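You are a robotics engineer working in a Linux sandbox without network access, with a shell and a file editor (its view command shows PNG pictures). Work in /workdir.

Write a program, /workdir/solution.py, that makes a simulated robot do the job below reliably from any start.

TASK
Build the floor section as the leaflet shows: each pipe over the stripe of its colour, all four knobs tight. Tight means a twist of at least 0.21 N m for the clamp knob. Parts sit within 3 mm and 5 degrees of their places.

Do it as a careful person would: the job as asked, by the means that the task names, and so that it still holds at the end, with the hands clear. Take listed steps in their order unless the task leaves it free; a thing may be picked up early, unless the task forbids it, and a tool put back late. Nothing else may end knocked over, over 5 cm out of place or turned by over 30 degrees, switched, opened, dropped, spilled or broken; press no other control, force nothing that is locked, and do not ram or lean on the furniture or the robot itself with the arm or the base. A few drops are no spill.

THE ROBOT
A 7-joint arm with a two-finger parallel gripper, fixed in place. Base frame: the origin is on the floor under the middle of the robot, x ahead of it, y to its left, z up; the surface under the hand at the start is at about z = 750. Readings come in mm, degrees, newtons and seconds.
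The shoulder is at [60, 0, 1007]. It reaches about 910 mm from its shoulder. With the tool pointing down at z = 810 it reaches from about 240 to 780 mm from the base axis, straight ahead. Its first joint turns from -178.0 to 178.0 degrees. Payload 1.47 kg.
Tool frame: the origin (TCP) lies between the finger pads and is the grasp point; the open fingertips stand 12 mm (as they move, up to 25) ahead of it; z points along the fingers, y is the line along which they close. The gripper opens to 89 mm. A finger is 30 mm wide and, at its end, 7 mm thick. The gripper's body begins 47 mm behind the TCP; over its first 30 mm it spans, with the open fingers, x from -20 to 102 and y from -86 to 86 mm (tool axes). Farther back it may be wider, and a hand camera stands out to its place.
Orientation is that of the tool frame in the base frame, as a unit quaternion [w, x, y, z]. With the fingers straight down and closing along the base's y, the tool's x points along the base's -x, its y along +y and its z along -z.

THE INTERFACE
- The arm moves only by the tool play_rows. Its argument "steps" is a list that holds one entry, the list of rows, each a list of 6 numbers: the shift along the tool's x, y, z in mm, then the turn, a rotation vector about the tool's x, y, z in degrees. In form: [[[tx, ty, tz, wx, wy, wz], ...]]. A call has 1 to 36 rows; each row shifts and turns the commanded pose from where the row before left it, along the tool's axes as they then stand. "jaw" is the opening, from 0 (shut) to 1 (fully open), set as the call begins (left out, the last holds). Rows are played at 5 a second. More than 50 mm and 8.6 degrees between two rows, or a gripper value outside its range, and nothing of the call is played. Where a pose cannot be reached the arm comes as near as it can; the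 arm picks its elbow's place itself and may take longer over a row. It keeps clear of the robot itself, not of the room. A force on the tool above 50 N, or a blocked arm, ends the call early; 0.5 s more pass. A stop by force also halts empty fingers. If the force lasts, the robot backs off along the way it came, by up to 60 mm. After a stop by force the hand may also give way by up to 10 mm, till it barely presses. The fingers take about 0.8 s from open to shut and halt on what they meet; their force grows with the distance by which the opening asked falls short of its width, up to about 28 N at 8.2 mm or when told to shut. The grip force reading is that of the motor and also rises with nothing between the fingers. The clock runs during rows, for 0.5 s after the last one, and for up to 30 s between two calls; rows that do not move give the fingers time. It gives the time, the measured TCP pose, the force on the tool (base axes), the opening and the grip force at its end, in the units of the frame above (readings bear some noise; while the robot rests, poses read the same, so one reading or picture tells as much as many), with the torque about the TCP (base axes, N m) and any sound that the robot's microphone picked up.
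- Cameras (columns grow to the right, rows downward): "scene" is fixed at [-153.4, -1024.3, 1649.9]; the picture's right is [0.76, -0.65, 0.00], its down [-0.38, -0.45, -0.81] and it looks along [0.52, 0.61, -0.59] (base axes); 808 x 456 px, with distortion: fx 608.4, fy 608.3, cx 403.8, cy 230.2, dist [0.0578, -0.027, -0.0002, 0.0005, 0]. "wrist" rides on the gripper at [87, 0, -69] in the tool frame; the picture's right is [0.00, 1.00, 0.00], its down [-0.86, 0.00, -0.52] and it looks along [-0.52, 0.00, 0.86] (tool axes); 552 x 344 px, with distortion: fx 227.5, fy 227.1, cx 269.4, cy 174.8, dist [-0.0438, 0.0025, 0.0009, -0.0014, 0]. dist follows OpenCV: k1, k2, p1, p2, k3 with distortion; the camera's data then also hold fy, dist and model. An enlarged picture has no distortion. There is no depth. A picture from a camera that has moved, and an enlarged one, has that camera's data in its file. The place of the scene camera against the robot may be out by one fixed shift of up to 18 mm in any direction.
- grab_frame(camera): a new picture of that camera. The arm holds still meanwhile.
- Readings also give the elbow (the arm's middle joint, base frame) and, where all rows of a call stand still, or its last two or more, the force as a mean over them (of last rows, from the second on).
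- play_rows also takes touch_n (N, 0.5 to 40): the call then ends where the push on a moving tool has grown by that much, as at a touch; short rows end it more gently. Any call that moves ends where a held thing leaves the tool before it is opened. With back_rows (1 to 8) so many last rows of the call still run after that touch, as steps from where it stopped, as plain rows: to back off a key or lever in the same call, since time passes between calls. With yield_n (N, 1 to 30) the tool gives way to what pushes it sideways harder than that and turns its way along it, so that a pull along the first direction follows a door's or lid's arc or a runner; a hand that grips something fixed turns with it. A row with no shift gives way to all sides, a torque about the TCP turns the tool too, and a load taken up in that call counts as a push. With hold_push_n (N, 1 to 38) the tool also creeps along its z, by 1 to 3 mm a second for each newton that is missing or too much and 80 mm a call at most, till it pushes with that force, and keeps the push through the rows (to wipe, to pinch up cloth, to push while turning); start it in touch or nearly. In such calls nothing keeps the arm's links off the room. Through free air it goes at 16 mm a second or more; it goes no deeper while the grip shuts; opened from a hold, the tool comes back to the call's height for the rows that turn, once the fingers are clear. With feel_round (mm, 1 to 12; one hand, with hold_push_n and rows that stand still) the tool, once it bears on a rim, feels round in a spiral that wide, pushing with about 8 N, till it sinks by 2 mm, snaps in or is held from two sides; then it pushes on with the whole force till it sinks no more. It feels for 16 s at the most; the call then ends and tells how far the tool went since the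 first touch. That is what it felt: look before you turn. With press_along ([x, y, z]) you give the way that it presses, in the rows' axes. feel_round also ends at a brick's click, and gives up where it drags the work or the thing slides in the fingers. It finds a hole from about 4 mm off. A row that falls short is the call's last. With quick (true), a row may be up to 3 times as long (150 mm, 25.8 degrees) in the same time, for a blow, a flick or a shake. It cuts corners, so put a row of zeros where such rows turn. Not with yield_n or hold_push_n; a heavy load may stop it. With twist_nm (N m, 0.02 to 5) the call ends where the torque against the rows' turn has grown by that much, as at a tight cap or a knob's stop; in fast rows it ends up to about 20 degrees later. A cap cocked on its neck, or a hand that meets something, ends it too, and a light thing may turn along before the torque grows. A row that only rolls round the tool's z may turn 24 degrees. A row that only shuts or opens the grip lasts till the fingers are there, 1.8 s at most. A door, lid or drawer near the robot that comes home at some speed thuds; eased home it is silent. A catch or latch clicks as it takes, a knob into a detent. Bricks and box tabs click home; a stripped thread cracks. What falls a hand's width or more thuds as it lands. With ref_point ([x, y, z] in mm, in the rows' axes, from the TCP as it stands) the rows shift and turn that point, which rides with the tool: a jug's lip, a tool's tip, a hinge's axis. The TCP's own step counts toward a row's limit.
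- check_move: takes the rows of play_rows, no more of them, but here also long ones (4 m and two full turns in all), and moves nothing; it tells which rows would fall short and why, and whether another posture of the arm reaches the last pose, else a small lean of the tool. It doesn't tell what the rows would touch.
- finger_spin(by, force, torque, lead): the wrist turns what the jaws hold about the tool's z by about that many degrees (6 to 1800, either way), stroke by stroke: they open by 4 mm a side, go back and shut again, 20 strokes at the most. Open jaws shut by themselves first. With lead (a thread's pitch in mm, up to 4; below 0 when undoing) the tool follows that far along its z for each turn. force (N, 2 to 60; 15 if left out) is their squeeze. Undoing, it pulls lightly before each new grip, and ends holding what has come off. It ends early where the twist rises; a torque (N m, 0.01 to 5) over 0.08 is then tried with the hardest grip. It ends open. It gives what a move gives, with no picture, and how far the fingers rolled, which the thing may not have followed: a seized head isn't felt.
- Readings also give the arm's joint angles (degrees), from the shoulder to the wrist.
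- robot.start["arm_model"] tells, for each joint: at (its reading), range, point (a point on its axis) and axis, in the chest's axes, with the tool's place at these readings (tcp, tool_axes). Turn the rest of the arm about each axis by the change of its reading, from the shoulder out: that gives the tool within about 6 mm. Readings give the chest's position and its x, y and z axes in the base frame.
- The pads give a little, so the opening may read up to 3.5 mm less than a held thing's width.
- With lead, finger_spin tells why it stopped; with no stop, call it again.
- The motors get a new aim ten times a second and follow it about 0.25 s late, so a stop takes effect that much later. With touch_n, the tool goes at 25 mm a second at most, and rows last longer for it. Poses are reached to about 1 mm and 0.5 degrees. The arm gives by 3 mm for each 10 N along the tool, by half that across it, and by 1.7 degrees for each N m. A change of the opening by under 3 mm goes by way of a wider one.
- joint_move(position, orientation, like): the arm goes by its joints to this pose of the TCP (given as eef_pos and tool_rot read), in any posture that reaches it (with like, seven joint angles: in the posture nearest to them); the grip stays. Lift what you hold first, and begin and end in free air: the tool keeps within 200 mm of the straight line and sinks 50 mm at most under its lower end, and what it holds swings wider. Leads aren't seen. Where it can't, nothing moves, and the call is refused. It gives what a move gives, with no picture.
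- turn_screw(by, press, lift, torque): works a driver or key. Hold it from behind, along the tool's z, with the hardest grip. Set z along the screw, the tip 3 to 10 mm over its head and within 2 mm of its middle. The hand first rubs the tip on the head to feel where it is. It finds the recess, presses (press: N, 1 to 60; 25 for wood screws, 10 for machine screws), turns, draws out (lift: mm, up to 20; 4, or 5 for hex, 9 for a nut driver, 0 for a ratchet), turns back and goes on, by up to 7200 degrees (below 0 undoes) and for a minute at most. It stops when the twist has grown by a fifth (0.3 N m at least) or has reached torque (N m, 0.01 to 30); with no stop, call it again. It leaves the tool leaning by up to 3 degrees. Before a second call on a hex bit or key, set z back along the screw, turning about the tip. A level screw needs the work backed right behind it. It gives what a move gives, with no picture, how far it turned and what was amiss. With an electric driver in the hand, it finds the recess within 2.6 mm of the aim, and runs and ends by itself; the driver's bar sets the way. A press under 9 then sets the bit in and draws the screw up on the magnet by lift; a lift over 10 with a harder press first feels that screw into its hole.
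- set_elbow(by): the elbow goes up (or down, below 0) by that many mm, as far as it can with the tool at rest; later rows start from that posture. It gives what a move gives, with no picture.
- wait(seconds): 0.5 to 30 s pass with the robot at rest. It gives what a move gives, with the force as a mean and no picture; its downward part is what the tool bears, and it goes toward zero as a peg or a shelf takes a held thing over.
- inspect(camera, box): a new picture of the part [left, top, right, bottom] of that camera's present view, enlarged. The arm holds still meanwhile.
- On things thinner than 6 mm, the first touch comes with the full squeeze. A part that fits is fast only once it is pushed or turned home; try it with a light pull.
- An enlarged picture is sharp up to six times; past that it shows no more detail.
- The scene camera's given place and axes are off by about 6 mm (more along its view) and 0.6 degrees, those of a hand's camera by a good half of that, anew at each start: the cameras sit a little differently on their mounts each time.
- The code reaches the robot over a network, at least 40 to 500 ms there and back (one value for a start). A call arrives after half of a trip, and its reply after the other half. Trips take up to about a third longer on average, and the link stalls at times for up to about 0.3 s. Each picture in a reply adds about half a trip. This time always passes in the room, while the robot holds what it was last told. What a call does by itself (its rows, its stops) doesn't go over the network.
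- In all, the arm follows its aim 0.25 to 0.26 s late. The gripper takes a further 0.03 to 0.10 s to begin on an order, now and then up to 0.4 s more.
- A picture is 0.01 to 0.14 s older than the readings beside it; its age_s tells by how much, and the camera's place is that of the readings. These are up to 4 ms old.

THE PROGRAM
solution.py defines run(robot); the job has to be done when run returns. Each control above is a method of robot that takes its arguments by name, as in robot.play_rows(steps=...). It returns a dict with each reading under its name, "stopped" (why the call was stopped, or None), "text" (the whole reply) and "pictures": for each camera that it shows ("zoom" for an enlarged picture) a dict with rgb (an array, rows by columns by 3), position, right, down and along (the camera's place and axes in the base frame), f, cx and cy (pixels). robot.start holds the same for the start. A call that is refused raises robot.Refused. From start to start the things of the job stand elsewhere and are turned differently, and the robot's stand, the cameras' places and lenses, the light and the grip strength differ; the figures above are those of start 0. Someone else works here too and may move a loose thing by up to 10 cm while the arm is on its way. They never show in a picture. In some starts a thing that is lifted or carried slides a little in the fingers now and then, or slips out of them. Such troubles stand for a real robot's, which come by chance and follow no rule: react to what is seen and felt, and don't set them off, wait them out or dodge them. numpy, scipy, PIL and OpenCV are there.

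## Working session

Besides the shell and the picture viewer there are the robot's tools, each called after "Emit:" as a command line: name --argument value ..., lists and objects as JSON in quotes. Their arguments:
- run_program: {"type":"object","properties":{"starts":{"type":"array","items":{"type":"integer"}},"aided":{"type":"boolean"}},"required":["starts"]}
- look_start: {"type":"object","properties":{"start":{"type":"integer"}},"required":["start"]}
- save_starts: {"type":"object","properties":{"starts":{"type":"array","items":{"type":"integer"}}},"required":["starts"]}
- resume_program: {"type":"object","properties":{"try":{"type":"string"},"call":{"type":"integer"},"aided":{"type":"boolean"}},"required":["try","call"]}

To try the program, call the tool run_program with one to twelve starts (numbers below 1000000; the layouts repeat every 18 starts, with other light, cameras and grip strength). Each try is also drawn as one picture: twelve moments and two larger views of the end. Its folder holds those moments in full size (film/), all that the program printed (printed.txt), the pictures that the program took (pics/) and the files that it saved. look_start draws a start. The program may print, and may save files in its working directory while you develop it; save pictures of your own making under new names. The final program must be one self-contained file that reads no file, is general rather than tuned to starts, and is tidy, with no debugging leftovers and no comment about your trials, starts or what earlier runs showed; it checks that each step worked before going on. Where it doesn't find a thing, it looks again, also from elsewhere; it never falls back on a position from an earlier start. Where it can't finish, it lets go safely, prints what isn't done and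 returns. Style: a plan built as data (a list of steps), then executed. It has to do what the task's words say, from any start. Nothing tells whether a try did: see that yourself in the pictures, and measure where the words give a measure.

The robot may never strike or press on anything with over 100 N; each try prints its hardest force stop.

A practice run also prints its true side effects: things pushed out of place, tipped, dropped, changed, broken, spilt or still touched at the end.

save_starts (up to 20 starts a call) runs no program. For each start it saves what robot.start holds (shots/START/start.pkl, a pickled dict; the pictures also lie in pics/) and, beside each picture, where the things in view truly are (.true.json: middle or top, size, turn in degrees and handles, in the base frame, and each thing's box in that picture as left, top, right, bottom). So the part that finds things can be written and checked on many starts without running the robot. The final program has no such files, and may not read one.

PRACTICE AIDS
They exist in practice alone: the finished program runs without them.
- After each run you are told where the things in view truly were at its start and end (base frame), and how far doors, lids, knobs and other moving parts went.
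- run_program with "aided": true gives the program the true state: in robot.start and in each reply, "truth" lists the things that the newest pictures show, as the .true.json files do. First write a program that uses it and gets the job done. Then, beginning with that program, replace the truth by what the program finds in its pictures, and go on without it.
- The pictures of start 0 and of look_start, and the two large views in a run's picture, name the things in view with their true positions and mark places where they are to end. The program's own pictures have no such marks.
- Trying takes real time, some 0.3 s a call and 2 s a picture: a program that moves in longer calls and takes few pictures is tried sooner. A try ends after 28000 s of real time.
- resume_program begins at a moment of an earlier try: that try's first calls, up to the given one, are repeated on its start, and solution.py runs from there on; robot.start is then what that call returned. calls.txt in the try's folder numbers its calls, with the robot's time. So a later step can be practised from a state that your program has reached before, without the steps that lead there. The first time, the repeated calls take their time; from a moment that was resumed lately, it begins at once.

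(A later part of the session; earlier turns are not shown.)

Emit:
run_program --starts '[57,58,0,1]' --aided true

```text
start 57: the program ran to its end; ended at 1187 s after 366 calls; force stops 0; side effects: none; picture: runs/028_start57/film.png
truly, at the start (base frame, mm): floor section base middle [438.0, 15.0, 808.0], turned -92.0 degrees; fluted dowel middle [330.0, 264.0, 770.0], turned -110.0 degrees; fluted dowel middle [583.0, 216.0, 770.0], turned -6.0 degrees; fluted dowel middle [480.0, 467.0, 770.0], turned -130.0 degrees; fluted dowel middle [327.0, 198.0, 770.0], turned -124.0 degrees; fluted dowel middle [195.0, 81.0, 770.0], turned -130.0 degrees; fluted dowel middle [297.0, 331.0, 770.0], turned -53.0 degrees; notched joist middle [453.0, 229.0, 781.0], turned -82.0 degrees; pipe guard middle [319.0, -439.0, 759.0], turned -103.0 degrees; notched joist middle [609.0, 484.0, 781.0], turned -74.0 degrees; pipe guard middle [438.0, -398.0, 759.0], turned -91.0 degrees; notched joist middle [501.0, 387.0, 781.0], turned -82.0 degrees; pipe guard middle [613.0, -382.0, 759.0], turned 22.0 degrees; red pipe middle [244.0, 9.0, 766.0], turned -93.0 degrees; blue pipe middle [290.0, 6.0, 766.0], turned -93.0 degrees; floor batten middle [370.0, -202.0, 759.0], turned 0.0 degrees
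truly, at the end (base frame, mm): floor section base middle [434.0, 15.0, 808.0], turned -92.0 degrees; fluted dowel middle [583.0, 216.0, 770.0], turned -6.0 degrees; fluted dowel middle [327.0, 198.0, 770.0], turned -124.0 degrees; fluted dowel middle [195.0, 81.0, 770.0], turned -130.0 degrees; notched joist middle [453.0, 229.0, 781.0], turned -82.0 degrees; pipe guard middle [319.0, -439.0, 759.0], turned -103.0 degrees; pipe guard middle [500.0, -480.0, 790.0], turned 90.0 degrees; pipe guard middle [613.0, -382.0, 759.0], turned 22.0 degrees; red pipe middle [244.0, 9.0, 766.0], turned -93.0 degrees; blue pipe middle [290.0, 6.0, 766.0], turned -93.0 degrees; floor batten middle [370.0, -202.0, 759.0], turned 0.0 degrees; floor batten middle [405.0, -280.0, 759.0], turned 3.0 degrees; clamp knob middle [618.0, 320.0, 760.0], turned 106.0 degrees; clamp knob middle [203.0, 232.0, 760.0], turned 46.0 degrees; clamp knob middle [364.0, -42.0, 867.0], turned 73.0 degrees
#87 t285 spun [-47.  -33.1  38.1 154.1  24.6  55.5 175.4] ['fingers rolled: 820.0']
#90 t374 spun [  4.4 -26.7 -13.  155.2  -6.4  51.1  10.2] ['fingers rolled: 963.0']
#93 t412 spun [ 13.3 -27.7 -21.6 155.2 -12.2  51.6  34.6] ['fingers rolled: 331.0', 'stopped: the twist at the wrist rose to the torque asked for']
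#104 t443 spun [  6.3 -27.1 -14.3 155.6  -8.5  51.1 -56.5] ['fingers rolled: 1.0', 'stopped: the twist at the wrist rose to the torque asked for']
#131 t505    0 -> 100 => 180 cost 11
#131 t505 TEST 91.5
#157 t583    180 -> 91.5 => 90 cost 7
#181 t649    90 -> 150 => 180 cost 4
#181 t649 TEST 65
#181 t649    no move 180 65
#181 t649 TEST 91.5
#207 t725    180 -> 91.5 => 90 cost 6
#234 t805    90 -> 150 => 180 cost 3
#234 t805 TEST 65
#263 t889    180 -> 65 => 0 cost 10
#288 t958    0 -> 100 => 180 cost 9
#288 t958 TEST 93
#315 t1033    180 -> 93 => 90 cost 7
#339 t1097    90 -> 150 => 180 cost 3
#339 t1097 TEST 90.5
#365 t1173    180 -> 90.5 => 90 cost 7
#366 t1187 Not done: fit dowel 1, fit dowel 2, fit dowel 3, fit dowel 4, fit dowel 5, fit dowel 6, fit joist 1, fit joist 2, fit joist 3, fit red pipe 1, fit blue pipe 1, fit guard 1, fit guard 2, fit guard 3, inspect pipes and guards, fit batten 1, fit batten 2, fit knob 1, fit knob 2, fit knob 3, tighten knob 1, tighten knob 2, tighten knob 3, tighten knob 4, inspect the section
calls 366 pics 101 clock 1186.7 cpu 201

start 58: the program ran to its end; ended at 1210 s after 409 calls; force stops 0; side effects: none; picture: runs/028_start58/film.png
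truly, at the start (base frame, mm): floor section base middle [427.0, 64.0, 808.0], turned -90.0 degrees; fluted dowel middle [218.0, 304.0, 770.0], turned -35.0 degrees; fluted dowel middle [237.0, 521.0, 770.0], turned -123.0 degrees; fluted dowel middle [213.0, 352.0, 770.0], turned -49.0 degrees; fluted dowel middle [285.0, 483.0, 770.0], turned -7.0 degrees; fluted dowel middle [222.0, 558.0, 770.0], turned -79.0 degrees; fluted dowel middle [556.0, 185.0, 770.0], turned 16.0 degrees; notched joist middle [465.0, 287.0, 781.0], turned -89.0 degrees; pipe guard middle [290.0, -358.0, 759.0], turned -163.0 degrees; notched joist middle [486.0, 349.0, 781.0], turned -86.0 degrees; pipe guard middle [383.0, -415.0, 759.0], turned 170.0 degrees; notched joist middle [510.0, 488.0, 781.0], turned 76.0 degrees; pipe guard middle [637.0, -359.0, 759.0], turned 57.0 degrees; red pipe middle [205.0, -45.0, 758.0], turned -92.0 degrees; blue pipe middle [296.0, 55.0, 766.0], turned -90.0 degrees; floor batten middle [413.0, -165.0, 759.0], turned 1.0 degrees
truly, at the end (base frame, mm): floor section base middle [427.0, 64.0, 808.0], turned -90.0 degrees; fluted dowel middle [218.0, 304.0, 770.0], turned -35.0 degrees; fluted dowel middle [237.0, 521.0, 770.0], turned -123.0 degrees; fluted dowel middle [213.0, 352.0, 770.0], turned -49.0 degrees; fluted dowel middle [285.0, 483.0, 770.0], turned -7.0 degrees; fluted dowel middle [222.0, 558.0, 770.0], turned -79.0 degrees; fluted dowel middle [556.0, 185.0, 770.0], turned 16.0 degrees; notched joist middle [465.0, 287.0, 781.0], turned -89.0 degrees; pipe guard middle [290.0, -358.0, 759.0], turned -163.0 degrees; notched joist middle [486.0, 349.0, 781.0], turned -86.0 degrees; pipe guard middle [459.0, -440.0, 790.0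], turned -90.0 degrees; notched joist middle [510.0, 488.0, 781.0], turned 76.0 degrees; pipe guard middle [637.0, -359.0, 759.0], turned 57.0 degrees; red pipe middle [205.0, -45.0, 758.0], turned -92.0 degrees; blue pipe middle [296.0, 55.0, 766.0], turned -90.0 degrees; floor batten middle [413.0, -165.0, 759.0], turned 1.0 degrees
#81 t252 spun [-16.5 -28.9  39.  151.6  20.9  53.7 172.2] ['fingers rolled: 1170.0']
#84 t329 spun [ -3.8 -24.8  27.  152.1  12.3  51.4 101.8] ['fingers rolled: 920.0', 'stopped: the twist at the wrist rose to the torque asked for']
#98 t364 spun [ 58.4 -27.4 -35.5 152.  -19.8  52.8 -51.7] ['fingers rolled: 1.0', 'stopped: the twist at the wrist rose to the torque asked for']
#127 t432    0 -> 100 => 180 cost 9
#127 t432 TEST 91.5
#153 t503    180 -> 91.5 => 90 cost 8
#179 t574    90 -> 150 => 180 cost 4
#179 t574 TEST 65
#203 t644    180 -> 65 => 0 cost 11
#227 t704    0 -> 100 => 180 cost 9
#227 t704 TEST 91.5
#251 t774    180 -> 91.5 => 90 cost 6
#278 t848    90 -> 150 => 180 cost 3
#278 t848 TEST 65
#303 t921    180 -> 65 => 0 cost 12
#329 t986    0 -> 100 => 180 cost 8
#329 t986 TEST 93
#354 t1057    180 -> 93 => 88 cost 6
#383 t1136    88 -> 150 => 180 cost 3
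#383 t1136 TEST 90.5
#407 t1206    180 -> 90.5 => 89 cost 6
#409 t1210 Not done: fit dowel 1, fit dowel 2, fit dowel 3, fit dowel 4, fit dowel 5, fit dowel 6, fit joist 1, fit joist 2, fit joist 3, fit red pipe 1, fit blue pipe 1, fit guard 1, fit guard 2, fit guard 3, inspect pipes and guards, fit batten 1, fit batten 2, fit knob 1, fit knob 2, fit knob 4, tighten knob 1, tighten knob 2, tighten knob 3, tighten knob 4, inspect the section
calls 409 pics 111 clock 1210.2 cpu 170

start 0: the program ran to its end; ended at 404 s after 135 calls; force stops 0; side effects: floor guard on the floor; picture: runs/028_start0/film.png
truly, at the start (base frame, mm): floor section base middle [568.0, -47.0, 808.0], turned -85.0 degrees; fluted dowel middle [420.0, 187.0, 770.0], turned 3.0 degrees; fluted dowel middle [442.0, 423.0, 770.0], turned -107.0 degrees; fluted dowel middle [760.0, 332.0, 770.0], turned -59.0 degrees; fluted dowel middle [492.0, 447.0, 770.0], turned 45.0 degrees; fluted dowel middle [474.0, 250.0, 770.0], turned 153.0 degrees; fluted dowel middle [555.0, 413.0, 770.0], turned -50.0 degrees; notched joist middle [542.0, 167.0, 781.0], turned -86.0 degrees; pipe guard middle [486.0, -413.0, 759.0], turned -95.0 degrees; notched joist middle [643.0, 257.0, 781.0], turned 78.0 degrees; pipe guard middle [647.0, -545.0, 759.0], turned 123.0 degrees; notched joist middle [615.0, 341.0, 781.0], turned -92.0 degrees; pipe guard middle [468.0, -507.0, 759.0], turned 6.0 degrees; red pipe middle [350.0, -45.0, 766.0], turned -90.0 degrees; blue pipe middle [396.0, -45.0, 766.0], turned -90.0 degrees; floor batten middle [516.0, -256.0, 759.0], turned -4.0 degrees
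truly, at the end (base frame, mm): floor section base middle [568.0, -47.0, 808.0], turned -85.0 degrees; fluted dowel middle [420.0, 187.0, 770.0], turned 3.0 degrees; fluted dowel middle [442.0, 423.0, 770.0], turned -107.0 degrees; fluted dowel middle [492.0, 447.0, 770.0], turned 45.0 degrees; fluted dowel middle [474.0, 250.0, 770.0], turned 153.0 degrees; notched joist middle [542.0, 167.0, 781.0], turned -86.0 degrees; pipe guard middle [251.0, -725.0, 9.0], turned -155.0 degrees; notched joist middle [643.0, 257.0, 781.0], turned 78.0 degrees; pipe guard middle [647.0, -545.0, 759.0], turned 123.0 degrees; notched joist middle [615.0, 341.0, 781.0], turned -92.0 degrees; pipe guard middle [468.0, -507.0, 759.0], turned 6.0 degrees; red pipe middle [350.0, -45.0, 766.0], turned -90.0 degrees; blue pipe middle [396.0, -45.0, 766.0], turned -90.0 degrees; floor batten middle [516.0, -256.0, 759.0], turned -4.0 degrees; floor batten middle [519.0, -344.0, 759.0], turned 1.0 degrees; clamp knob middle [420.0, 265.0, 760.0], turned -30.0 degrees
#79 t212 spun [  2.9  -0.6  -2.1 130.6   0.2  50.5 154.3] ['fingers rolled: 1130.0']
#82 t296 spun [  1.3   0.   -0.6 130.5   0.7  50.4  10.1] ['fingers rolled: 965.0', 'stopped: the twist at the wrist rose to the torque asked for']
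#93 t322 spun [ -0.5  -0.6   1.5 131.3   0.1  49.3 -74. ] ['fingers rolled: 1.0', 'stopped: the twist at the wrist rose to the torque asked for']
#135 t404 CRASH list index out of range
#135 t404 Not done: fit dowel 1, fit dowel 2, fit dowel 3, fit dowel 4, fit dowel 5, fit dowel 6, fit joist 1, fit joist 2, fit joist 3, fit red pipe 1, fit blue pipe 1, fit guard 1, fit guard 2, fit guard 3, inspect pipes and guards, fit batten 1, fit batten 2, fit knob 1, fit knob 2, fit knob 4, tighten knob 1, tighten knob 2, tighten knob 3, tighten knob 4, inspect the section
calls 135 pics 39 clock 403.9 cpu 80

start 1: the program ran to its end; ended at 616 s after 194 calls; force stops 0; side effects: none; picture: runs/028_start1/film.png
truly, at the start (base frame, mm): floor section base middle [499.0, -110.0, 808.0], turned 90.0 degrees; fluted dowel middle [217.0, 127.0, 770.0], turned -100.0 degrees; fluted dowel middle [294.0, 356.0, 770.0], turned -5.0 degrees; fluted dowel middle [376.0, -116.0, 770.0], turned -79.0 degrees; fluted dowel middle [336.0, -18.0, 770.0], turned 15.0 degrees; fluted dowel middle [301.0, 428.0, 770.0], turned -19.0 degrees; fluted dowel middle [229.0, 275.0, 770.0], turned 160.0 degrees; notched joist middle [409.0, 128.0, 781.0], turned -85.0 degrees; pipe guard middle [664.0, -425.0, 759.0], turned -81.0 degrees; notched joist middle [471.0, 223.0, 781.0], turned -89.0 degrees; pipe guard middle [413.0, -502.0, 759.0], turned 62.0 degrees; notched joist middle [539.0, 390.0, 781.0], turned -42.0 degrees; pipe guard middle [279.0, -508.0, 759.0], turned 137.0 degrees; red pipe middle [250.0, -95.0, 766.0], turned -90.0 degrees; blue pipe middle [296.0, -95.0, 766.0], turned -90.0 degrees; floor batten middle [415.0, -303.0, 759.0], turned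 0.0 degrees
truly, at the end (base frame, mm): floor section base middle [495.0, -107.0, 808.0], turned 90.0 degrees; fluted dowel middle [217.0, 127.0, 770.0], turned -100.0 degrees; fluted dowel middle [294.0, 356.0, 770.0], turned -5.0 degrees; fluted dowel middle [376.0, -116.0, 770.0], turned -79.0 degrees; fluted dowel middle [336.0, -18.0, 770.0], turned 15.0 degrees; fluted dowel middle [301.0, 428.0, 770.0], turned -19.0 degrees; fluted dowel middle [229.0, 275.0, 770.0], turned 160.0 degrees; notched joist middle [409.0, 128.0, 781.0], turned -85.0 degrees; pipe guard middle [664.0, -425.0, 759.0], turned -81.0 degrees; notched joist middle [471.0, 223.0, 781.0], turned -89.0 degrees; pipe guard middle [413.0, -502.0, 759.0], turned 62.0 degrees; notched joist middle [539.0, 390.0, 781.0], turned -42.0 degrees; pipe guard middle [240.0, -586.0, 759.0], turned -180.0 degrees; red pipe middle [250.0, -95.0, 766.0], turned -90.0 degrees; blue pipe middle [296.0, -95.0, 766.0], turned -90.0 degrees; floor batten middle [415.0, -303.0, 759.0], turned 0.0 degrees
#93 t260 spun [-75.5 -30.1  64.8 141.9  33.1  56.8 175.5] ['fingers rolled: 1170.0']
#97 t338 spun [-36.9 -15.   29.  144.7   9.9  48.4  44.3] ['fingers rolled: 921.0', 'stopped: the twist at the wrist rose to the torque asked for']
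#111 t370 spun [  3.7 -13.1 -10.7 144.3  -3.7  48.7 -50.1] ['fingers rolled: 19.0', 'stopped: the twist at the wrist rose to the torque asked for']
#140 t428    0 -> 100 => 180 cost 8
#140 t428 TEST 91.5
#166 t498    180 -> 91.5 => 90 cost 6
#192 t582    90 -> 150 => 180 cost 7
#192 t582 TEST 65
#192 t582    no move 180 65
#192 t582 TEST 91.5
#192 t582    no move 180 91.5
#192 t582 TEST 65
#192 t582    no move 180 65
#192 t582 TEST 93
#192 t582    no move 180 93
#192 t582 TEST 90.5
#192 t582    no move 180 90.5
#194 t616 Not done: fit dowel 1, fit dowel 2, fit dowel 3, fit dowel 4, fit dowel 5, fit dowel 6, fit joist 1, fit joist 2, fit joist 3, fit red pipe 1, fit blue pipe 1, fit guard 1, fit guard 2, fit guard 3, inspect pipes and guards, fit batten 1, fit batten 2, fit knob 1, fit knob 3, fit knob 4, tighten knob 1, tighten knob 2, tighten knob 3, tighten knob 4, inspect the section
calls 194 pics 53 clock 616.0 cpu 235
```

```bash
cd /workdir; sh exp/keep.sh 028; cat src/00_head.py src/10_arm.py
```

```text
"""Builds the floor section: dowels, joists, pipes, guards, battens and clamp knobs.

The hand camera is calibrated on the stripes of the base, the table is surveyed, and a plan
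(a list of steps, one for each part) is built and carried out. Lengths are mm, angles degrees.
"""
import collections
import copy
import functools
import itertools
import math
from dataclasses import dataclass, field

import cv2
import numpy as np
from scipy.ndimage import gaussian_filter
from scipy.optimize import least_squares
from scipy.spatial import ConvexHull
from scipy.spatial.transform import Rotation

UP = np.array([0.0, 0.0, 1.0])


class Trouble(Exception):
    """An attempt went wrong; the message says what was seen or felt."""


# ----------------------------------------------------------------------------- geometry

def frame(position=(0, 0, 0), rotation=np.eye(3)):
    result = np.eye(4)
    result[:3, :3], result[:3, 3] = rotation, position
    return result


def turn(vector):
    """The rotation matrix of a rotation vector in degrees."""
    return cv2.Rodrigues(np.radians(np.asarray(vector, float)))[0]


def turns(vectors):
    """The same for an array of vectors."""
    return Rotation.from_rotvec(vectors.reshape(-1, 3), degrees=True).as_matrix().reshape(vectors.shape + (3,))


def turn_of(rotation):
    return Rotation.from_matrix(rotation).as_rotvec(degrees=True)


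def level(position, yaw=0.0):
    return frame(position, turn([0, 0, yaw]))


def pointing(heading, tilt=0.0):
    """Tool axes: fingers down, camera toward `heading`, leaning by `tilt` toward the camera."""
    return turn([0, 0, heading]) @ np.diag([1.0, -1.0, -1.0]) @ turn([0, tilt, 0])


def shifted(pose, vector):
    return frame(pose[:3, 3] + vector, pose[:3, :3])


def apply(pose, points):
    return np.asarray(points, float) @ pose[:3, :3].T + pose[:3, 3]


def inverse(pose):
    return frame(-pose[:3, 3] @ pose[:3, :3], pose[:3, :3].T)


def yaw_of(pose):
    return math.degrees(math.atan2(pose[1, 0], pose[0, 0]))


def wrap(angle, period=360.0):
    return (angle + period / 2) % period - period / 2


def length(vector):
    return float(np.linalg.norm(vector))


def unit(vectors):
    return vectors / np.maximum(np.linalg.norm(vectors, axis=-1, keepdims=True), 1e-9)


def apart(a, b):
    """The horizontal distance between two poses."""
    return length(a[:2, 3] - b[:2, 3])


def corners(low, high):
    return np.array(list(itertools.product(*zip(low, high))), float)


def ring(radius, z, middle=(0, 0), count=24):
    """A closed anticlockwise circle."""
    angle = np.linspace(0, 2 * math.pi, count + 1)
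    return np.c_[middle[0] + radius * np.cos(angle), middle[1] + radius * np.sin(angle), 0 * angle + z]


def rectangle(x0, x1, y0, y1, z):
    """A closed anticlockwise rectangle."""
    return np.array([[x0, y0, z], [x1, y0, z], [x1, y1, z], [x0, y1, z], [x0, y0, z]], float)


def shell(low, high, spacing):
    """Points all over the faces of a block."""
    lines = [np.linspace(a, b, math.ceil((b - a) / spacing) + 1) for a, b in zip(low, high)]
    grid = np.stack(np.meshgrid(*lines), axis=-1).reshape(-1, 3)
    return grid[((grid == low) | (grid == high)).any(axis=1)]


class Box:
    """A solid block, from `low` to `high` in the axes of `pose`."""

    def __init__(self, pose, low, high):
        self.pose = pose @ frame(np.add(low, high) / 2)
        self.half = np.subtract(high, low) / 2
        self.corners = apply(pose, corners(low, high))
        self.low, self.high = self.bounds = np.array([self.corners.min(axis=0), self.corners.max(axis=0)])
        self.back = inverse(self.pose)

    def distance(self, points):
        """Signed distances of points from the surface."""
        out = np.abs(apply(self.back, points)) - self.half
        return np.linalg.norm(np.maximum(out, 0), axis=-1) + np.minimum(out.max(axis=-1), 0)

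    def entry(self, eye, rays, margin=0.0):
        """After how many of its lengths each ray from the eye enters the box; infinite where it misses."""
        start, half = apply(self.back, eye), np.maximum(self.half + margin, 0)
        one, two = ((side * half - start) / (rays @ self.pose[:3, :3] + 1e-9) for side in (-1, 1))
        enter, leave = np.minimum(one, two).max(axis=-1), np.maximum(one, two).min(axis=-1)
        return np.where((enter < leave) & (leave > 0), enter, np.inf)


class Rod(Box):
    """The same, rounded about its x."""

    def distance(self, points):
        local = apply(self.back, points)
        return np.maximum(np.abs(local[..., 0]) - self.half[0], np.linalg.norm(local[..., 1:], axis=-1) - self.half[1])


def among(boxes, points, margin=0.0):
    """The boxes that reach into the space round the points."""
    if not len(boxes) or not len(points):
        return []
    bounds = np.array([box.bounds for box in boxes])
    near = (bounds[:, 0] < points.max(axis=0) + margin) & (bounds[:, 1] > points.min(axis=0) - margin)
    return list(itertools.compress(boxes, near.all(axis=1)))


def hidden(eye, points, boxes):
    """Which of the points the boxes hide from the eye."""
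    result, short = np.zeros(len(points), bool), 1 - 1.5 / np.linalg.norm(points - eye, axis=-1)
    for box in among(boxes, np.vstack([points, eye])):
        result |= box.entry(eye, points - eye) < short
    return result


def clearance(points, boxes, most=25.0):
    """How far each point is from the nearest of the boxes, up to `most`."""
    least = np.full(len(points), float(most))
    for box in among(boxes, points, most):
        near = ((points > box.low - most) & (points < box.high + most)).all(axis=1)
        least[near] = np.minimum(least[near], box.distance(points[near]))
    return least

# ----------------------------------------------------------------------------- the arm

FULL_OPENING = 89.0
CAMERA = np.array([87.0, 0.0, -69.0])  # its nominal place in the tool's axes


def tip_length(opening):
    """How far the fingertips stand ahead of the TCP; the fingers swing on 55 mm links."""
    sine = 0.645 - (FULL_OPENING - opening) / 110
    return 12 + 55 * (math.sqrt(1 - sine * sine) - 0.764)


def finger_blocks(opening):
    """The fingers and their links as blocks (low corner, high corner) in tool axes, the tips first."""
    gap, tip = opening / 2, tip_length(opening)
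    finger = [(10, 7, 4, 0), (15, 7, 42, 3.5), (10, 13.5, 42, 12), (17, 19, 75, 39), (8, 33, 62, 48), (8, 57 - gap / 3, 100, 60)]
    return [((-x, min(s * gap, s * (gap + y)), tip - top), (x, max(s * gap, s * (gap + y)), tip - foot))
            for x, y, top, foot in finger for s in (-1, 1)]


BODY_BLOCKS = [((-21, -51, -80), (21, 51, -47)), ((-38, -51, -150), (38, 51, -77)), ((-57, -19, -120), (-30, 19, -77)),
               ((72, -19, -105), (108, 19, -58)), ((30, -9, -140), (80, 9, -85)), ((-46, -46, -300), (46, 46, -150))]
HAND_CORNERS = np.vstack([corners(*block) for block in finger_blocks(40)[:4] + BODY_BLOCKS])


@functools.cache
def hand_points(opening):
    """Points on the fingertips, and points on the rest of the hand."""
    fingers = finger_blocks(opening)
    return (np.vstack([shell(*block, 4) for block in fingers[:6]]),
            np.vstack([shell(*block, 10) for block in fingers[6:] + BODY_BLOCKS[:-1]] + [shell(*BODY_BLOCKS[-1], 20)]))


class Chain:
    """The kinematics of the arm, with the elbow kept up."""

    def __init__(self, start):
        model = start["arm_model"]
        chest = frame(start["chest position"], np.transpose(start["chest axes"]))
        self.zero, self.limits = np.array(model["at"]), np.array(model["range"]) + [3, -3]
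        self.points = apply(chest, model["point"])
        self.axes = unit(np.array(model["axis"]) @ chest[:3, :3].T)
        self.tool = chest @ frame(model["tcp"], Rotation.from_matrix(np.transpose(model["tool_axes"])).as_matrix())
        self.shoulder = self.points[0]

    def forward(self, joints):
        """The tool's pose, and a point and the axis of each joint."""
        moved, points, axes = np.eye(4), np.zeros((7, 3)), np.zeros((7, 3))
        for i in range(7):
            points[i], axes[i] = apply(moved, self.points[i]), moved[:3, :3] @ self.axes[i]
            rotation = turn(axes[i] * (joints[i] - self.zero[i]))
            moved = frame(points[i] - rotation @ points[i], rotation) @ moved
        return moved @ self.tool, points, axes

    def bearing(self, point):
        return math.degrees(math.atan2(point[1] - self.shoulder[1], point[0] - self.shoulder[0]))

    def radius(self, point):
        return length(point[:2] - self.shoulder[:2])

    def polar(self, pose):
        """Radius, bearing, height, heading against the bearing, and the two angles of lean."""
        bearing = self.bearing(pose[:3, 3])
        local = turn([0, 0, -bearing]) @ pose[:3, :3]
        lean = unit(np.cross(local[:, 2], UP)) * math.degrees(math.acos(min(1, -local[2, 2])))
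        return np.r_[self.radius(pose[:3, 3]), bearing, pose[2, 3], yaw_of(turn(-lean) @ local), lean[:2]]

    def from_polar(self, polar):
        radius, bearing, z, heading, *lean = polar
        return level([*self.shoulder[:2], z], bearing) @ frame([radius, 0, 0], turn([*lean, 0]) @ pointing(heading))

    def solve(self, pose, seed=None):
        """Joint angles that reach the pose with some room to spare, or None."""
        wrist = apply(pose, [0, 0, -247])
        if length(wrist - self.shoulder) > 730:
            return None
        if seed is None:
            bearing = self.bearing(wrist)
            seed = [bearing, 5, 0, 100, 0, 70, -self.polar(pose)[3]]
        joints = np.array(seed, float)
        for _ in range(30):
            now, points, axes = self.forward(joints)
            error = np.r_[(pose[:3, 3] - now[:3, 3]) / 5, turn_of(pose[:3, :3] @ now[:3, :3].T), -0.05 * joints[2]]
            if np.abs(error[:6]).max() < 0.1:
                return joints if length(points[4] - self.shoulder) < 642 and joints[5] > 12 else None
            slope = np.vstack([np.radians(np.cross(axes, now[:3, 3] - points).T) / 5, axes.T, 0.05 * np.eye(7)[2]])
            step = np.linalg.solve(slope.T @ slope + 1e-3 * np.eye(7), slope.T @ error)
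            joints = np.clip(joints + step * min(1, 25 / np.abs(step).max()), *self.limits.T)
        return None


def between(start, goal, stride, swing=8.0):
    """Poses on the straight way to the goal, at most `stride` mm and `swing` degrees apart."""
    shift, rotation = goal[:3, 3] - start[:3, 3], turn_of(goal[:3, :3] @ start[:3, :3].T)
    count = max(1, math.ceil(length(shift) / stride), math.ceil(length(rotation) / swing))
    return [frame(start[:3, 3] + shift * i / count, turn(rotation * i / count) @ start[:3, :3])
            for i in range(1, count + 1)]


def nearest_on(path, pose):
    """The pose on a path of rows that lies nearest to the given one."""
    poses = [point for a, b in zip(path, path[1:]) for point in [a, *between(a, b, 0.1)]]
    return min(poses, key=lambda point: length(point[:3, 3] - pose[:3, 3]))


class Arm:
    """Plays rows between absolute poses, and keeps the latest readings."""

    def __init__(self, robot):
        self.robot, self.chain = robot, Chain(robot.start)
        self.read(robot.start)
        self.aim = self.pose  # the commanded pose, from which rows count
        self.aim_known = True
        self.lately = self.pose  # where the tool was a moment before its last move ended

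    def read(self, reply):
        w, x, y, z = reply["tool_rot"]
        self.pose = frame(reply["eef_pos"], Rotation.from_quat([x, y, z, w]).as_matrix())
        self.joints, self.opening = np.array(reply["joint angles"]), reply["opening"]
        self.force = np.array(reply.get("mean force", reply["force"]))
        self.stopped, self.text = reply["stopped"], reply["text"]

    @staticmethod
    def rows(path):
        steps = [inverse(a) @ b for a, b in zip(path, path[1:])]
        return [[round(float(value), 4) for value in np.r_[step[:3, 3], turn_of(step[:3, :3])]] for step in steps]

    def play(self, poses, opening=None, **options):
        """Plays the poses as rows. True if nothing stopped them."""
        if opening is not None:
            options["jaw"] = opening / FULL_OPENING
        for first in range(0, len(poses), 36):
            path = [self.aim, *poses[first:first + 36]]
            self.read(self.robot.play_rows(steps=[self.rows(path)], **options))
            self.lately = path[max(0, int(np.argmin([apart(pose, self.pose) for pose in path])) - 2)]
            if "row's line" in self.text:
                self.aim = nearest_on(path, self.pose)
            elif self.stopped or "hold_push_n" in options:
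                self.aim, self.aim_known = self.pose, False
            else:
                self.aim = path[-1]
            if self.stopped:
                return False
        return True

    def move(self, goal, stride=45.0, **options):
        return self.play(between(self.aim, goal, stride), **options)

    def home_in(self, goal):
        """Nudges the aim till the tool is where it should be, to a few tenths of a mm."""
        for _ in range(3):
            miss = inverse(self.pose) @ goal
            if length((goal - self.pose)[:2, 3]) < 0.4 and length(turn_of(miss[:3, :3])) < 0.3:
                return
            self.move(self.aim @ miss, 4)

    def grip(self, opening):
        self.play([self.aim], opening)

    def spin(self, opening, **options):
        """Opens the fingers and winds the wrist back, so that the strokes keep clear of its limit; then spins."""
        self.grip(opening)
        if abs(self.joints[2]) > 40:
            self.read(self.robot.set_elbow(by=200))
        back = -75 - self.joints[6]
        self.play([self.aim @ frame(rotation=turn([0, 0, angle])) for angle in np.linspace(0, back, 2 + int(abs(back) / 20))])
        self.read(self.robot.finger_spin(**options))
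        self.aim, self.aim_known = self.pose, False

    def jump(self, goal):
        """Goes by the joints, into the posture with the elbow up; the aim is then known again."""
        joints = self.chain.solve(goal)
        if joints is None:
            return
        x, y, z, w = Rotation.from_matrix(goal[:3, :3]).as_quat()
        try:
            self.read(self.robot.joint_move(position=goal[:3, 3].tolist(), orientation=[w, x, y, z], like=joints.tolist()))
        except self.robot.Refused:
            return
        self.aim, self.aim_known = (self.pose, False) if self.stopped else (goal, True)
```

```bash
cd /workdir; cat src/40_scene.py
```

```text
# ----------------------------------------------------------------------------- what is known of the table

PLAY = 2.3  # how far from its place a part is accepted


class Scene:
    def __init__(self, shoulder):
        self.base = None      # the pose of the base's top face
        self.floor = TABLE
        self.table_colour = None
        self.palette = Palette()
        self.table_outline = np.zeros((0, 3))  # the lines round a convex area that is surely table
        self.leaflet = []     # boxes
        self.fixtures = []    # boxes
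        self.taken = []       # boxes round spots that were seen not to be bare
        self.loose = []       # parts
        self.built = {}       # for each step that is done its part, with the pose in the base's axes
        self.refuted = []     # parts that a closer look or a grip did not bear out
        self.missed = []      # tool poses at which a grip failed
        self.column = [Box(frame(shoulder), (-68, -68, -300), (68, 68, -70)),
                       Box(frame(shoulder), (-75, -100, -70), (75, 100, 70))]

    def set_leaflet(self, pose, margin):
        """The leaflet leans back on its stand; the pose is that of its lower edge."""
        wide = 210 + margin
        self.leaflet = [Box(pose @ frame(rotation=turn([0, 30, 0])), (-margin, -wide, 0), (60, wide, 300 + margin)),
                        Box(pose, (70, -wide, 0), (400, wide, 120)), Box(pose, (150, -wide, 0), (400, wide, 265))]

    def base_box(self):
        return Box(self.base, (-150, -95, -BASE_THICKNESS), (150, 95, 0))

    def things(self, *without):
        """All that is known to stand on the table, as pairs of a material and a box."""
        found = [("leaflet", box) for box in self.leaflet] + [("fixture", box) for box in self.fixtures]
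        found += [(part.kind, part.box()) for part in self.loose if part not in without]
        return found + self.section_things()

    def section_things(self):
        if self.base is None:
            return []
        found = [("base", self.base_box())] + [(y, Box(self.base, (-100, y - 6, -1), (100, y + 6, 0.1))) for y in STRIPE_ROWS]
        found += [("stud", Box(self.base, (x - r, y - r, 0), (x + r, y + r, top)))
                  for x, y in STUDS for r, top in ((4, STUD_HEIGHT), (7, 7))]
        return found + [(part.kind, part.kind.box(self.base @ part.pose)) for part in self.built.values()]

    def section(self):
        """Boxes round the base, its studs and what is built on it."""
        return [box for _, box in self.section_things()]

    def section_look(self):
        return Look(BASE.lines + STUD_TOPS + [line.placed(part.pose) for part in self.built.values() for line in part.kind.look.lines])

    def levels(self, kind):
        """The heights at which a part of that kind is apt to lie flat."""
        return [self.floor] + [self.base[2, 3]] * (max(kind.size) < 100)

    def level_under(self, point):
        on_base = (np.abs(apply(inverse(self.base), point)[..., :2]) < [150, 95]).all(axis=-1)
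        return np.where(on_base, self.base[2, 3], self.floor)

    def boxes(self, *without):
        return [box for _, box in self.things(*without)]

    def of_kind(self, kind):
        return [part for part in self.loose if part.kind is kind]

    def placed(self, kind):
        """All known parts of that kind, loose or built, with their poses in the room."""
        return self.of_kind(kind) + [Part(kind, self.base @ part.pose) for part in self.built.values() if part.kind is kind]

    def missing(self, kind):
        return KIT[kind] - len(self.placed(kind))

    def add_missing(self, views, chart, kinds=KIT, hints=()):
        for kind in filter(self.missing, kinds):
            self.loose += Finder(views, self).find(kind, chart, self.missing(kind), [hint.pose for hint in hints if hint.kind is kind])

    def learn(self, views):
        """Takes the table's extent and the colours of all things from what is known to stand on it."""
        stands = np.vstack([box.corners[:, :2] for box in self.boxes()[len(self.leaflet):]])
        self.table_outline = ConvexHull(stands).equations
        cells = Chart(views, (150, -900), (950, 900), step=10).cells(self.floor)
        colours, sure = np.array([view.colour(cells) for view in views]), self.on_table(cells)
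        colours -= np.nanmedian(colours[:, sure], axis=(0, 1))
        alike = table_like(colours).sum(axis=0) > 0.7 * np.isfinite(colours[..., 0]).sum(axis=0)
        areas = cv2.connectedComponents(cv2.erode(alike.astype(np.uint8), np.ones((5, 5)), borderValue=0) | sure)[1]
        self.table_outline = ConvexHull(np.vstack([stands, cells[areas == areas[sure][0], :2]])).equations
        self.palette.learn(views, self)

    def review(self, views, chart, hints=()):
        """Brings what is known of the chart's area up to date with the views. The hints are parts that may be there."""
        if chart.covers(self.base):
            self.review_base(views)
        for part in sorted(self.loose, key=lambda part: -math.prod(part.kind.size)):
            if chart.covers(part.pose):
                self.review_part(part, views)
        self.add_missing(views, chart, hints=hints)
        if chart.covers(self.base) and not any(map(self.missing, KIT)):
            self.review_built(views)
            self.add_missing(views, chart)

    def review_base(self, views):
        look, boxes = self.section_look(), self.boxes()
        still = settle(views, look, self.base, [2, 2, 0, 0, 0, 1], 1.5, screens=boxes)
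        moved = locate(views, look, self.base, [12, 12, 0, 0, 0, 4], [1.5, 1.5, 1, 1, 1, 1], screens=boxes)
        fit = moved if moved.support > still.support + 0.1 else still
        if fit.support > 0.6 and fit.count > 300:
            self.base = fit.pose

    def review_part(self, part, views):
        """A part that no longer fits is sought round its place, and forgotten unless its colour is still there."""
        finder, place = Finder(views, self, part), part.pose[:3, 3]
        fit = finder.refit(part)
        if fit.count <= 40:
            return
        if fit.support > 0.75:
            part.pose = fit.pose
            return
        self.loose.remove(part)
        reach = max(part.kind.size) / 2 + 20
        found = finder.find(part.kind, Chart(views, place[:2] - reach, place[:2] + reach, self.leaflet), 1, [fit.pose])
        if found:
            found[0].sure |= part.sure and length(found[0].pose[:3, 3] - place) < 4
        elif Evidence(views, self, part.kind).fill(views, part.pose) > 0.35:
            found = [part]
        self.loose += found

    def review_built(self, views):
        """Pipes and guards that were knocked out of place count as loose again, and so do the guards if a pipe has to be laid anew."""
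        for step in [step for step in self.built if step.kind in (*PIPES, GUARD)]:
            part = self.built.pop(step, None)
            if part is None:
                continue
            fit = self.seat_fit(step, views)
            if fit.count < 100 or (fit.support > 0.45 and self.in_place(step, fit.pose, PLAY + 0.3)):
                self.built[step] = part
            elif fit.support > 0.7:
                self.loose.append(Part(step.kind, fit.pose))
            if step.kind in PIPES and step not in self.built and not self.in_notches(step, fit.pose):
                self.loose += [Part(GUARD, self.base @ self.built.pop(guard).pose) for guard in list(self.built) if guard.kind is GUARD]

    def seat_fit(self, step, views, *without):
        swing, stride = {KNOB: (30, 4), DOWEL: (0, 1)}.get(step.kind, (3, 1))
        seat, along = self.base @ step.seat, 18 if step.kind in (*PIPES, GUARD) else 6
        return locate(views, step.kind.look.anywhere(), seat, [along, 4.5, 0, 0, 0, swing], [0.75, 0.75, 1, 1, 1, stride],
                      seat[:3, :3], self.boxes(*without), [6, 6, 0, 0, 0, swing])

    def in_place(self, step, pose, play):
        seat = self.base @ step.seat
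        askew = 0 if step.kind.round else abs(wrap(yaw_of(pose) - yaw_of(seat), 180))
        return apart(pose, seat) < play and askew < 1.5 * play and abs(pose[2, 3] - seat[2, 3]) < 3 and pose[2, 2] > 0.995

    def in_notches(self, step, pose):
        """Whether the step is a pipe's, and the pose is in its seat but for a shift along it."""
        seat = self.base @ step.seat
        shift = apply(inverse(seat), pose[:3, 3])[0]
        return step.kind in PIPES and abs(shift) < 45 and self.in_place(step, shifted(pose, -shift * seat[:3, 0]), PLAY)

    def free_spots(self, part, chain, rest, room, most=8):
        """Poses on the table near the part, turned as `rest` but for their yaw, with about so much room all round."""
        boxes = self.boxes(part) + self.taken + self.column + [Box(self.base, (-190, -115, -30), (190, 115, 0))]
        half = np.divide(part.kind.size, 2)
        outline = apply(rest, shell(-half, half, 20))
        places = [np.array([x, y, self.floor - outline[:, 2].min()]) for x in range(200, 800, 20) for y in range(-700, 700, 20)]
        places = sorted((place for place in places if 280 < chain.radius(place) < 690),
                        key=lambda place: length(place - part.pose[:3, 3]))
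        yaws = [0] if part.kind.round and abs(rest[2, 2]) > 0.9 else range(0, 180, 15)
        spots = []
        for gap in (room, room * 0.7, room * 0.5):
            for place in np.array(places)[clearance(np.array(places), boxes, gap) >= gap]:
                for pose in (level(place, yaw) for yaw in yaws):
                    points = apply(pose, outline)
                    if (not any(apart(pose, spot) < 50 and abs(wrap(yaw_of(pose) - yaw_of(spot), 180)) < 40 for spot in spots)
                            and apart(pose, part.pose) > 20 and self.on_table(points).all()
                            and clearance(points, boxes, gap).min() >= gap):
                        spots.append(pose)
                if len(spots) >= most:
                    return spots
        return spots

    def on_table(self, points, margin=0.0):
        """Which of the points are surely over the table, or within the margin of that."""
        return (points[..., :2] @ self.table_outline[:, :2].T + self.table_outline[:, 2] < margin).all(axis=-1)


# ----------------------------------------------------------------------------- planning grips and ways

TILTS = (0, 10, -10, 20, -20, 30, -30, 40, 50, 60)
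RELEASE = 6  # the fingers let go by opening this much wider than the part


@dataclass
class Grip:
    pose: np.ndarray  # of the tool, in the part's axes
    roll: np.ndarray  # the turn of that pose round a pipe while it is taken
    width: float
    opening: float
    cost: float

    def on(self, part_pose):
        return part_pose @ self.roll @ self.pose


@dataclass
class Move:
    part: Part
    grip: Grip
    target: np.ndarray
    cost: float


def way_out(pose):
    """The steepest way up that keeps to the plane of the pads."""
    return unit(UP - pose[:3, 1] * pose[2, 1])


def grips(part, scene):
    """All the ways to take hold of the part from above, as it rests."""
    kind, axes = part.kind, part.pose[:3, :3]
    rising = int(np.abs(axes[2]).argmax())
    up, height, fallen = np.eye(3)[rising] * np.sign(axes[2, rising]), kind.size[rising], axes[2, 2] < 0.7
    depth, lengthwise = (max(kind.depth, 20), kind.ends or kind.offsets) if fallen else (kind.depth, kind.offsets)
    if kind.round and rising == 2:
        sides = [(turn([0, 0, yaw])[:, 0], kind.size[0], (0,)) for yaw in range(0, 360, 15)]
    else:
        sides = [(np.eye(3)[along] * sign, kind.size[across], lengthwise if kind.size[along] == max(kind.size) else (0, 9, -9, 13, -13))
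                 for along, across in itertools.permutations({0, 1, 2} - {rising}) if kind.size[across] <= 80
                 for sign in (1, -1)]
    depths = (depth, kind.shallow) if kind.shallow else (depth,)
    under = scene.level_under(part.pose[:3, 3]) + 1
    for (along, width, offsets), tilt, spare, roll, depth in itertools.product(sides, TILTS, (14, 7), kind.rolls, depths):
        rotation = np.c_[along, np.cross(along, up), -up] @ turn([0, tilt, 0])
        tips = np.vstack([corners(*block) for block in finger_blocks(width)[:4]])
        sunk = min(depth * 0.4, height / 2) if height > 16 else height / 2  # the middle of the touch, under the top
        for rank, offset in enumerate(offsets):
            touch = along * offset + up * (height / 2 - sunk)
            pose = frame(touch - rotation[:, 2] * (tip_length(width) - depth + sunk), rotation)
            pose = shifted(pose, up * np.clip(under - apply(part.pose @ pose, tips)[:, 2].min(), 0, 20))
            cost = max(tilt, -1.5 * tilt) / 10 + (tilt != 0) + rank + (14 - spare) / 5 + 3 * (width > 60) + abs(roll) / 12
            tool = part.pose @ pose
            misses = [missed for missed in scene.missed if abs(tool[:3, 1] @ missed[:3, 1]) > 0.9 and apart(tool, missed) < 15]
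            if sum(np.sum(tool[:3, :3] * missed[:3, :3]) > 2.9 for missed in misses) < 2:
                yield Grip(pose, frame(rotation=turn([roll, 0, 0])), width, min(width + spare, FULL_OPENING),
                           cost + 6 * len(misses) + 8 * (depth != depths[0]))


class Planner:
    """Finds grips, viewpoints and ways that the arm reaches and that keep clear of what is known."""

    def __init__(self, chain, scene):
        self.chain, self.scene = chain, scene
        self.load = np.zeros((0, 3))  # points on the part in the hand, in tool axes

    def raised(self, pose):
        """The pose, lifted till hand and load pass over what is under them and round about."""
        scene = self.scene
        points = apply(pose, np.vstack([self.load, HAND_CORNERS]))
        tall = [part.box() for part in scene.loose if part.box().high[2] > scene.floor + 70]
        if scene.base is not None:
            tall.append(Box(scene.base, (-160, -95, 0), (160, 95, STUD_HEIGHT + 3)))
        needed = np.full(len(points), scene.floor + 85)
        for box in tall:
            beside = np.linalg.norm(np.maximum(np.maximum(box.low - points, points - box.high)[:, :2], 0), axis=1)
            needed = np.maximum(needed, box.high[2] + 22 - np.maximum(beside - 35, 0))
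        return shifted(pose, UP * max(0.0, (needed - points[:, 2]).max()))

    def arm_is_clear(self, joints):
        elbow, wrist = self.chain.forward(joints)[1][3:5]
        return clearance(np.linspace(elbow, wrist, 8), self.scene.leaflet, 70).min() >= 70

    def strain(self, pose, opening, boxes):
        """The cost of coming down to the pose: infinite if it is out of reach or the hand would touch anything."""
        tips, rest = (apply(pose, points) for points in hand_points(opening))
        if tips[:, 2].min() < self.scene.floor - 0.5 or rest[:, 2].min() < self.scene.floor + 6:
            return math.inf
        tip_gap, gap = 6.0, 12.0
        for back, rise in ((0, 0), (20, 0), (20, 25), (20, 70)):
            shift = way_out(pose) * back + UP * rise
            tip_gap, gap = clearance(tips + shift, boxes, tip_gap).min(), clearance(rest + shift, boxes, gap).min()
            if tip_gap < 0.5 or gap < 3.5:
                return math.inf
        joints = self.chain.solve(pose)
        if joints is None or not self.arm_is_clear(joints) or self.chain.solve(self.raised(pose), joints) is None:
            return math.inf
        return (joints[6] / 110) ** 2 + (6 - tip_gap) / 3 + (12 - gap) / 4

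    def cover(self, part, without=None):
        """A part that would be lifted along with this one, or None."""
        scene = self.scene
        bars = [Part(bar.kind, scene.base @ bar.pose) for bar in scene.built.values() if bar.kind.size[0] >= 300]
        return next((other for other in scene.loose + bars if other not in (part, without) and part.lies_under(other.box())), None)

    def grip_cost(self, part, grip, boxes):
        pose = grip.on(part.pose)
        if clearance(apply(pose, hand_points(grip.width)[0]), boxes, 1).min() < 0.3:
            return math.inf
        return grip.cost + self.strain(pose, grip.opening, boxes + [part.box(-3)])

    def passable(self, move):
        """Whether there is a way for the hand with the part in it."""
        half, grip, load = np.divide(move.part.kind.size, 2), move.grip, self.load
        self.load = apply(inverse(grip.pose), shell(-half, half, 20))
        try:
            ends = self.raised(grip.on(move.part.pose)), self.raised(move.target @ grip.pose)
            upright = [self.raised(self.chain.from_polar(self.chain.polar(end) * [1, 1, 1, 1, 0, 0])) for end in ends]
            return (all(self.chain.solve(end) is not None for end in ends)
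                    and all(self.route(*way) is not None for way in (ends, *zip(upright, ends))))
        except Trouble:
            return False
        finally:
            self.load = load

    def best_move(self, part, targets, drop=0.0, straight=False, without=None):
        """The best grip that takes the part to one of the targets, or None. `straight`: the hand ends upright."""
        boxes = self.scene.boxes(part, without) + self.scene.column
        if self.cover(part, without) or not len(targets):
            return None
        best, known, targets = Move(part, None, None, math.inf), {}, np.array(targets)
        for grip in sorted(grips(part, self.scene), key=lambda grip: grip.cost):
            if grip.cost >= best.cost - 1:
                break
            ends = targets @ grip.pose + np.outer(np.eye(4)[2], np.eye(4)[3]) * drop
            fit = np.flatnonzero((-ends[:, 2, 2] > (0.999 if straight else 0.45)) & (np.abs(ends[:, 2, 1]) < 0.6))
            cost = self.grip_cost(part, grip, boxes) if len(fit) else math.inf
            for i in fit if cost < best.cost else ():
                key = (np.round(ends[i], 2) + 0.0).tobytes()
                if key not in known:
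                    known[key] = self.strain(ends[i], grip.width + RELEASE, boxes) + 4 * abs(ends[i, 2, 1])
                move = Move(part, grip, targets[i], cost + known[key])
                if move.cost < best.cost and self.passable(move):
                    best = move
        return best if best.grip else None

    def can_grip(self, part, boxes, most=math.inf):
        """Whether the boxes leave a grip on the part that costs no more than that."""
        return any(self.grip_cost(part, grip, boxes) < most for grip in grips(part, self.scene) if grip.cost < most)

    def moves_to(self, part, rest, sames, without, most):
        """Moves that leave the part turned as `rest`, after one of the turns `sames`, on a spot with plenty of room."""
        for spot in self.scene.free_spots(without or part, self.chain, rest, 100, most):
            targets = [spot @ turned([0, 0, yaw]) @ rest @ same for same in sames for yaw in range(0, 360, 90 if part.kind.round else 180)]
            yield self.best_move(part, targets, without=without)

    def standing(self, part, without=None):
        """A move that stands the part upright on a free spot."""
        for room in (45, 100):
            spots = self.scene.free_spots(without or part, self.chain, AS_IT_IS, room)
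            move = self.best_move(part, [spot @ same for spot in spots for same in part.kind.turns()], without=without)
            if move:
                return move
        return None

    def righting(self, part, without=None):
        """The same, or else a move to a rest from which the next move stands it upright."""
        kind, move = part.kind, self.standing(part, without)
        if move or not kind.stopover or part.pose[2, 2] > 0.7:
            return move
        moves = filter(None, self.moves_to(part, turned(kind.stopover), kind.turns(), without, 6))
        return next((move for move in moves if self.standing(Part(kind, move.target), without or part)), None)

    def way_round(self, part):
        """A move that rights the part, or else takes it as it lies to where that can be done."""
        if self.cover(part) or not self.can_grip(part, self.scene.boxes(part)):
            return None
        move = self.righting(part)
        if move or part.upright():
            return move
        for aside in filter(None, self.moves_to(part, frame(rotation=flattened(part.pose)[:3, :3]), [AS_IT_IS], None, 6)):
            if self.righting(Part(part.kind, aside.target), part):
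                return aside
            move = move or aside
        return move or next(filter(None, self.moves_to(part, frame(rotation=part.pose[:3, :3]), [AS_IT_IS], None, 3)), None)

    def blockers(self, part):
        """The loose part that lies on this one, or else the fewest but for which it could be gripped."""
        scene = self.scene
        if self.cover(part) in scene.loose:
            return [self.cover(part)]
        others = sorted(set(scene.loose) - {part}, key=lambda other: other.box().distance(part.box().corners).min())[:6]
        if not self.can_grip(part, scene.boxes(part, *others)):
            return []
        for other in others[::-1]:
            if self.can_grip(part, scene.boxes(part, *set(others) - {other})):
                others.remove(other)
        return others

    def freeing(self, parts):
        """A move that takes one of the parts, or else what is in their way, to a free spot; or None."""
        waiting = list(parts)
        for part in waiting:
            move = self.way_round(part)
            if move:
                return move
            self.scene.taken.append(part.box(55))
            waiting += [other for other in self.blockers(part) if other not in waiting]
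        return None

    def shifts_to_open(self, part, boxes):
        """The shifts, the shortest first, by which the part would slide to where the hand can get at it."""
        scene, points = self.scene, apply(part.pose, part.kind.points())
        tips = np.vstack([box.corners for box in boxes])

        def room(shift):
            return min(clearance(points + shift + 3 * UP, boxes).min(), part.box().distance(tips - shift - 3 * UP).min())

        ways, snug = [turn([0, 0, yaw]) @ scene.base[:3, 0] for yaw in range(0, 360, 15)], min(room(0), 0) - 1.5
        for reach in range(5, 205, 5):
            ways = [way for way in ways if room(way * reach) > snug and scene.on_table(points + way * reach).all()]
            for shift in sorted((way * reach for way in ways if reach % 40 == 0), key=room, reverse=True):
                if all(self.can_grip(Part(part.kind, shifted(part.pose, shift * share)), boxes, 15) for share in (0.75, 1)):
                    yield shift

    def dragging(self, part):
        """A pose with the shut fingers on the part's top, and a shift that drags it into the open; or None."""
        boxes, above = self.scene.boxes(part) + self.scene.column, part.pose[:3, 3] + 200 * UP
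        top = above - UP * part.box().entry(above, -UP)
        poses = [frame(top, pointing(heading, tilt)) @ frame([0, 0, -tip_length(0)])
                 for tilt in (0, 10, -10) for heading in range(0, 360, 15)]
        poses.sort(key=lambda pose: self.strain(pose, 0, boxes) + 10 * length(pose[:2, 2]))
        for shift, pose in itertools.product(itertools.islice(self.shifts_to_open(part, boxes), 8), poses[:20]):
            if all(self.strain(on, 0, boxes) < math.inf for on in [pose, *between(pose, shifted(pose, shift), 20)]):
                return pose, shift
        return None

    def air(self, pose):
        """How far hand and load are from the tall things."""
        points = apply(pose, np.vstack([self.load, hand_points(0)[0][::5], *hand_points(60)]))
        return clearance(points, self.scene.leaflet + self.scene.column).min()

    def viewpoint(self, target, distance, heading, aslant=0):
        """A pose from which the camera looks down on the target, `aslant` degrees off the vertical; or None."""
        bearing = self.chain.bearing(target)
        options = itertools.product((heading, bearing, bearing - 50, bearing + 50), range(-24, 49, 8), (19, 8, 30), (1, 0.8))

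        def cost(option):
            way, tilt, slant, share = option
            return (abs(wrap(way - heading)) / 50 + abs(slant - tilt - aslant) / 12 + abs(tilt) / 16
                    + abs(slant - 19) / 5 + 10 * (1 - share))

        for way, tilt, slant, share in sorted(options, key=cost):
            rotation = pointing(way, tilt)
            ray = rotation @ turn([0, -slant, 0])[:, 2]
            pose = self.raised(frame(target - ray * distance * share - rotation @ CAMERA, rotation))
            joints = self.chain.solve(pose) if self.air(pose) > 20 else None
            if joints is not None and abs(joints[6]) < 160 and self.arm_is_clear(joints):
                return pose
        return None

    def route(self, start, goal):
        """Rows from one raised pose to another, swinging round the robot and, if need be, drawing in on the way."""
        first, last = self.chain.polar(start), self.chain.polar(goal)
        gap = min(15, self.air(start) - 2, self.air(goal) - 2)
        ahead = self.chain.bearing(self.scene.leaflet[0].pose[:3, 3]) if self.scene.leaflet else 0
        rings = (0, 999), (0, 660), (300, 560), (340, 460), (340, 380)
        for lean, aside, (inner, outer) in itertools.product((1, 0), (0, 8, 16), rings):
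            wide = [end + np.eye(6)[1] * aside * np.sign(end[1] - ahead) * (end[0] > outer) for end in (first, last)]
            drawn_in = [np.r_[np.clip(end[0], inner, outer), end[1:4], lean * end[4:]] for end in wide]
            stops = [first, wide[0], *drawn_in, wide[1], last]
            path, joints = [start], None
            for a, b in zip(stops, stops[1:]):
                change = b - a
                way = length([change[0], math.radians(change[1]) * max(a[0], b[0]), change[2]])
                count = math.ceil(max(way / 44, (abs(change[1] + change[3]) + length(change[4:])) / 7.5) - 1e-6)
                for i in range(1, count + 1):
                    path += between(path[-1], self.raised(self.chain.from_polar(a + change * i / count)), 49, 8.4)
            for pose in path[1:-1]:
                joints = self.chain.solve(pose, joints)
                if joints is None or self.air(pose) < gap or not self.arm_is_clear(joints):
                    break
            else:
                return path[1:]
        raise Trouble("there is no clear way for the hand")
```

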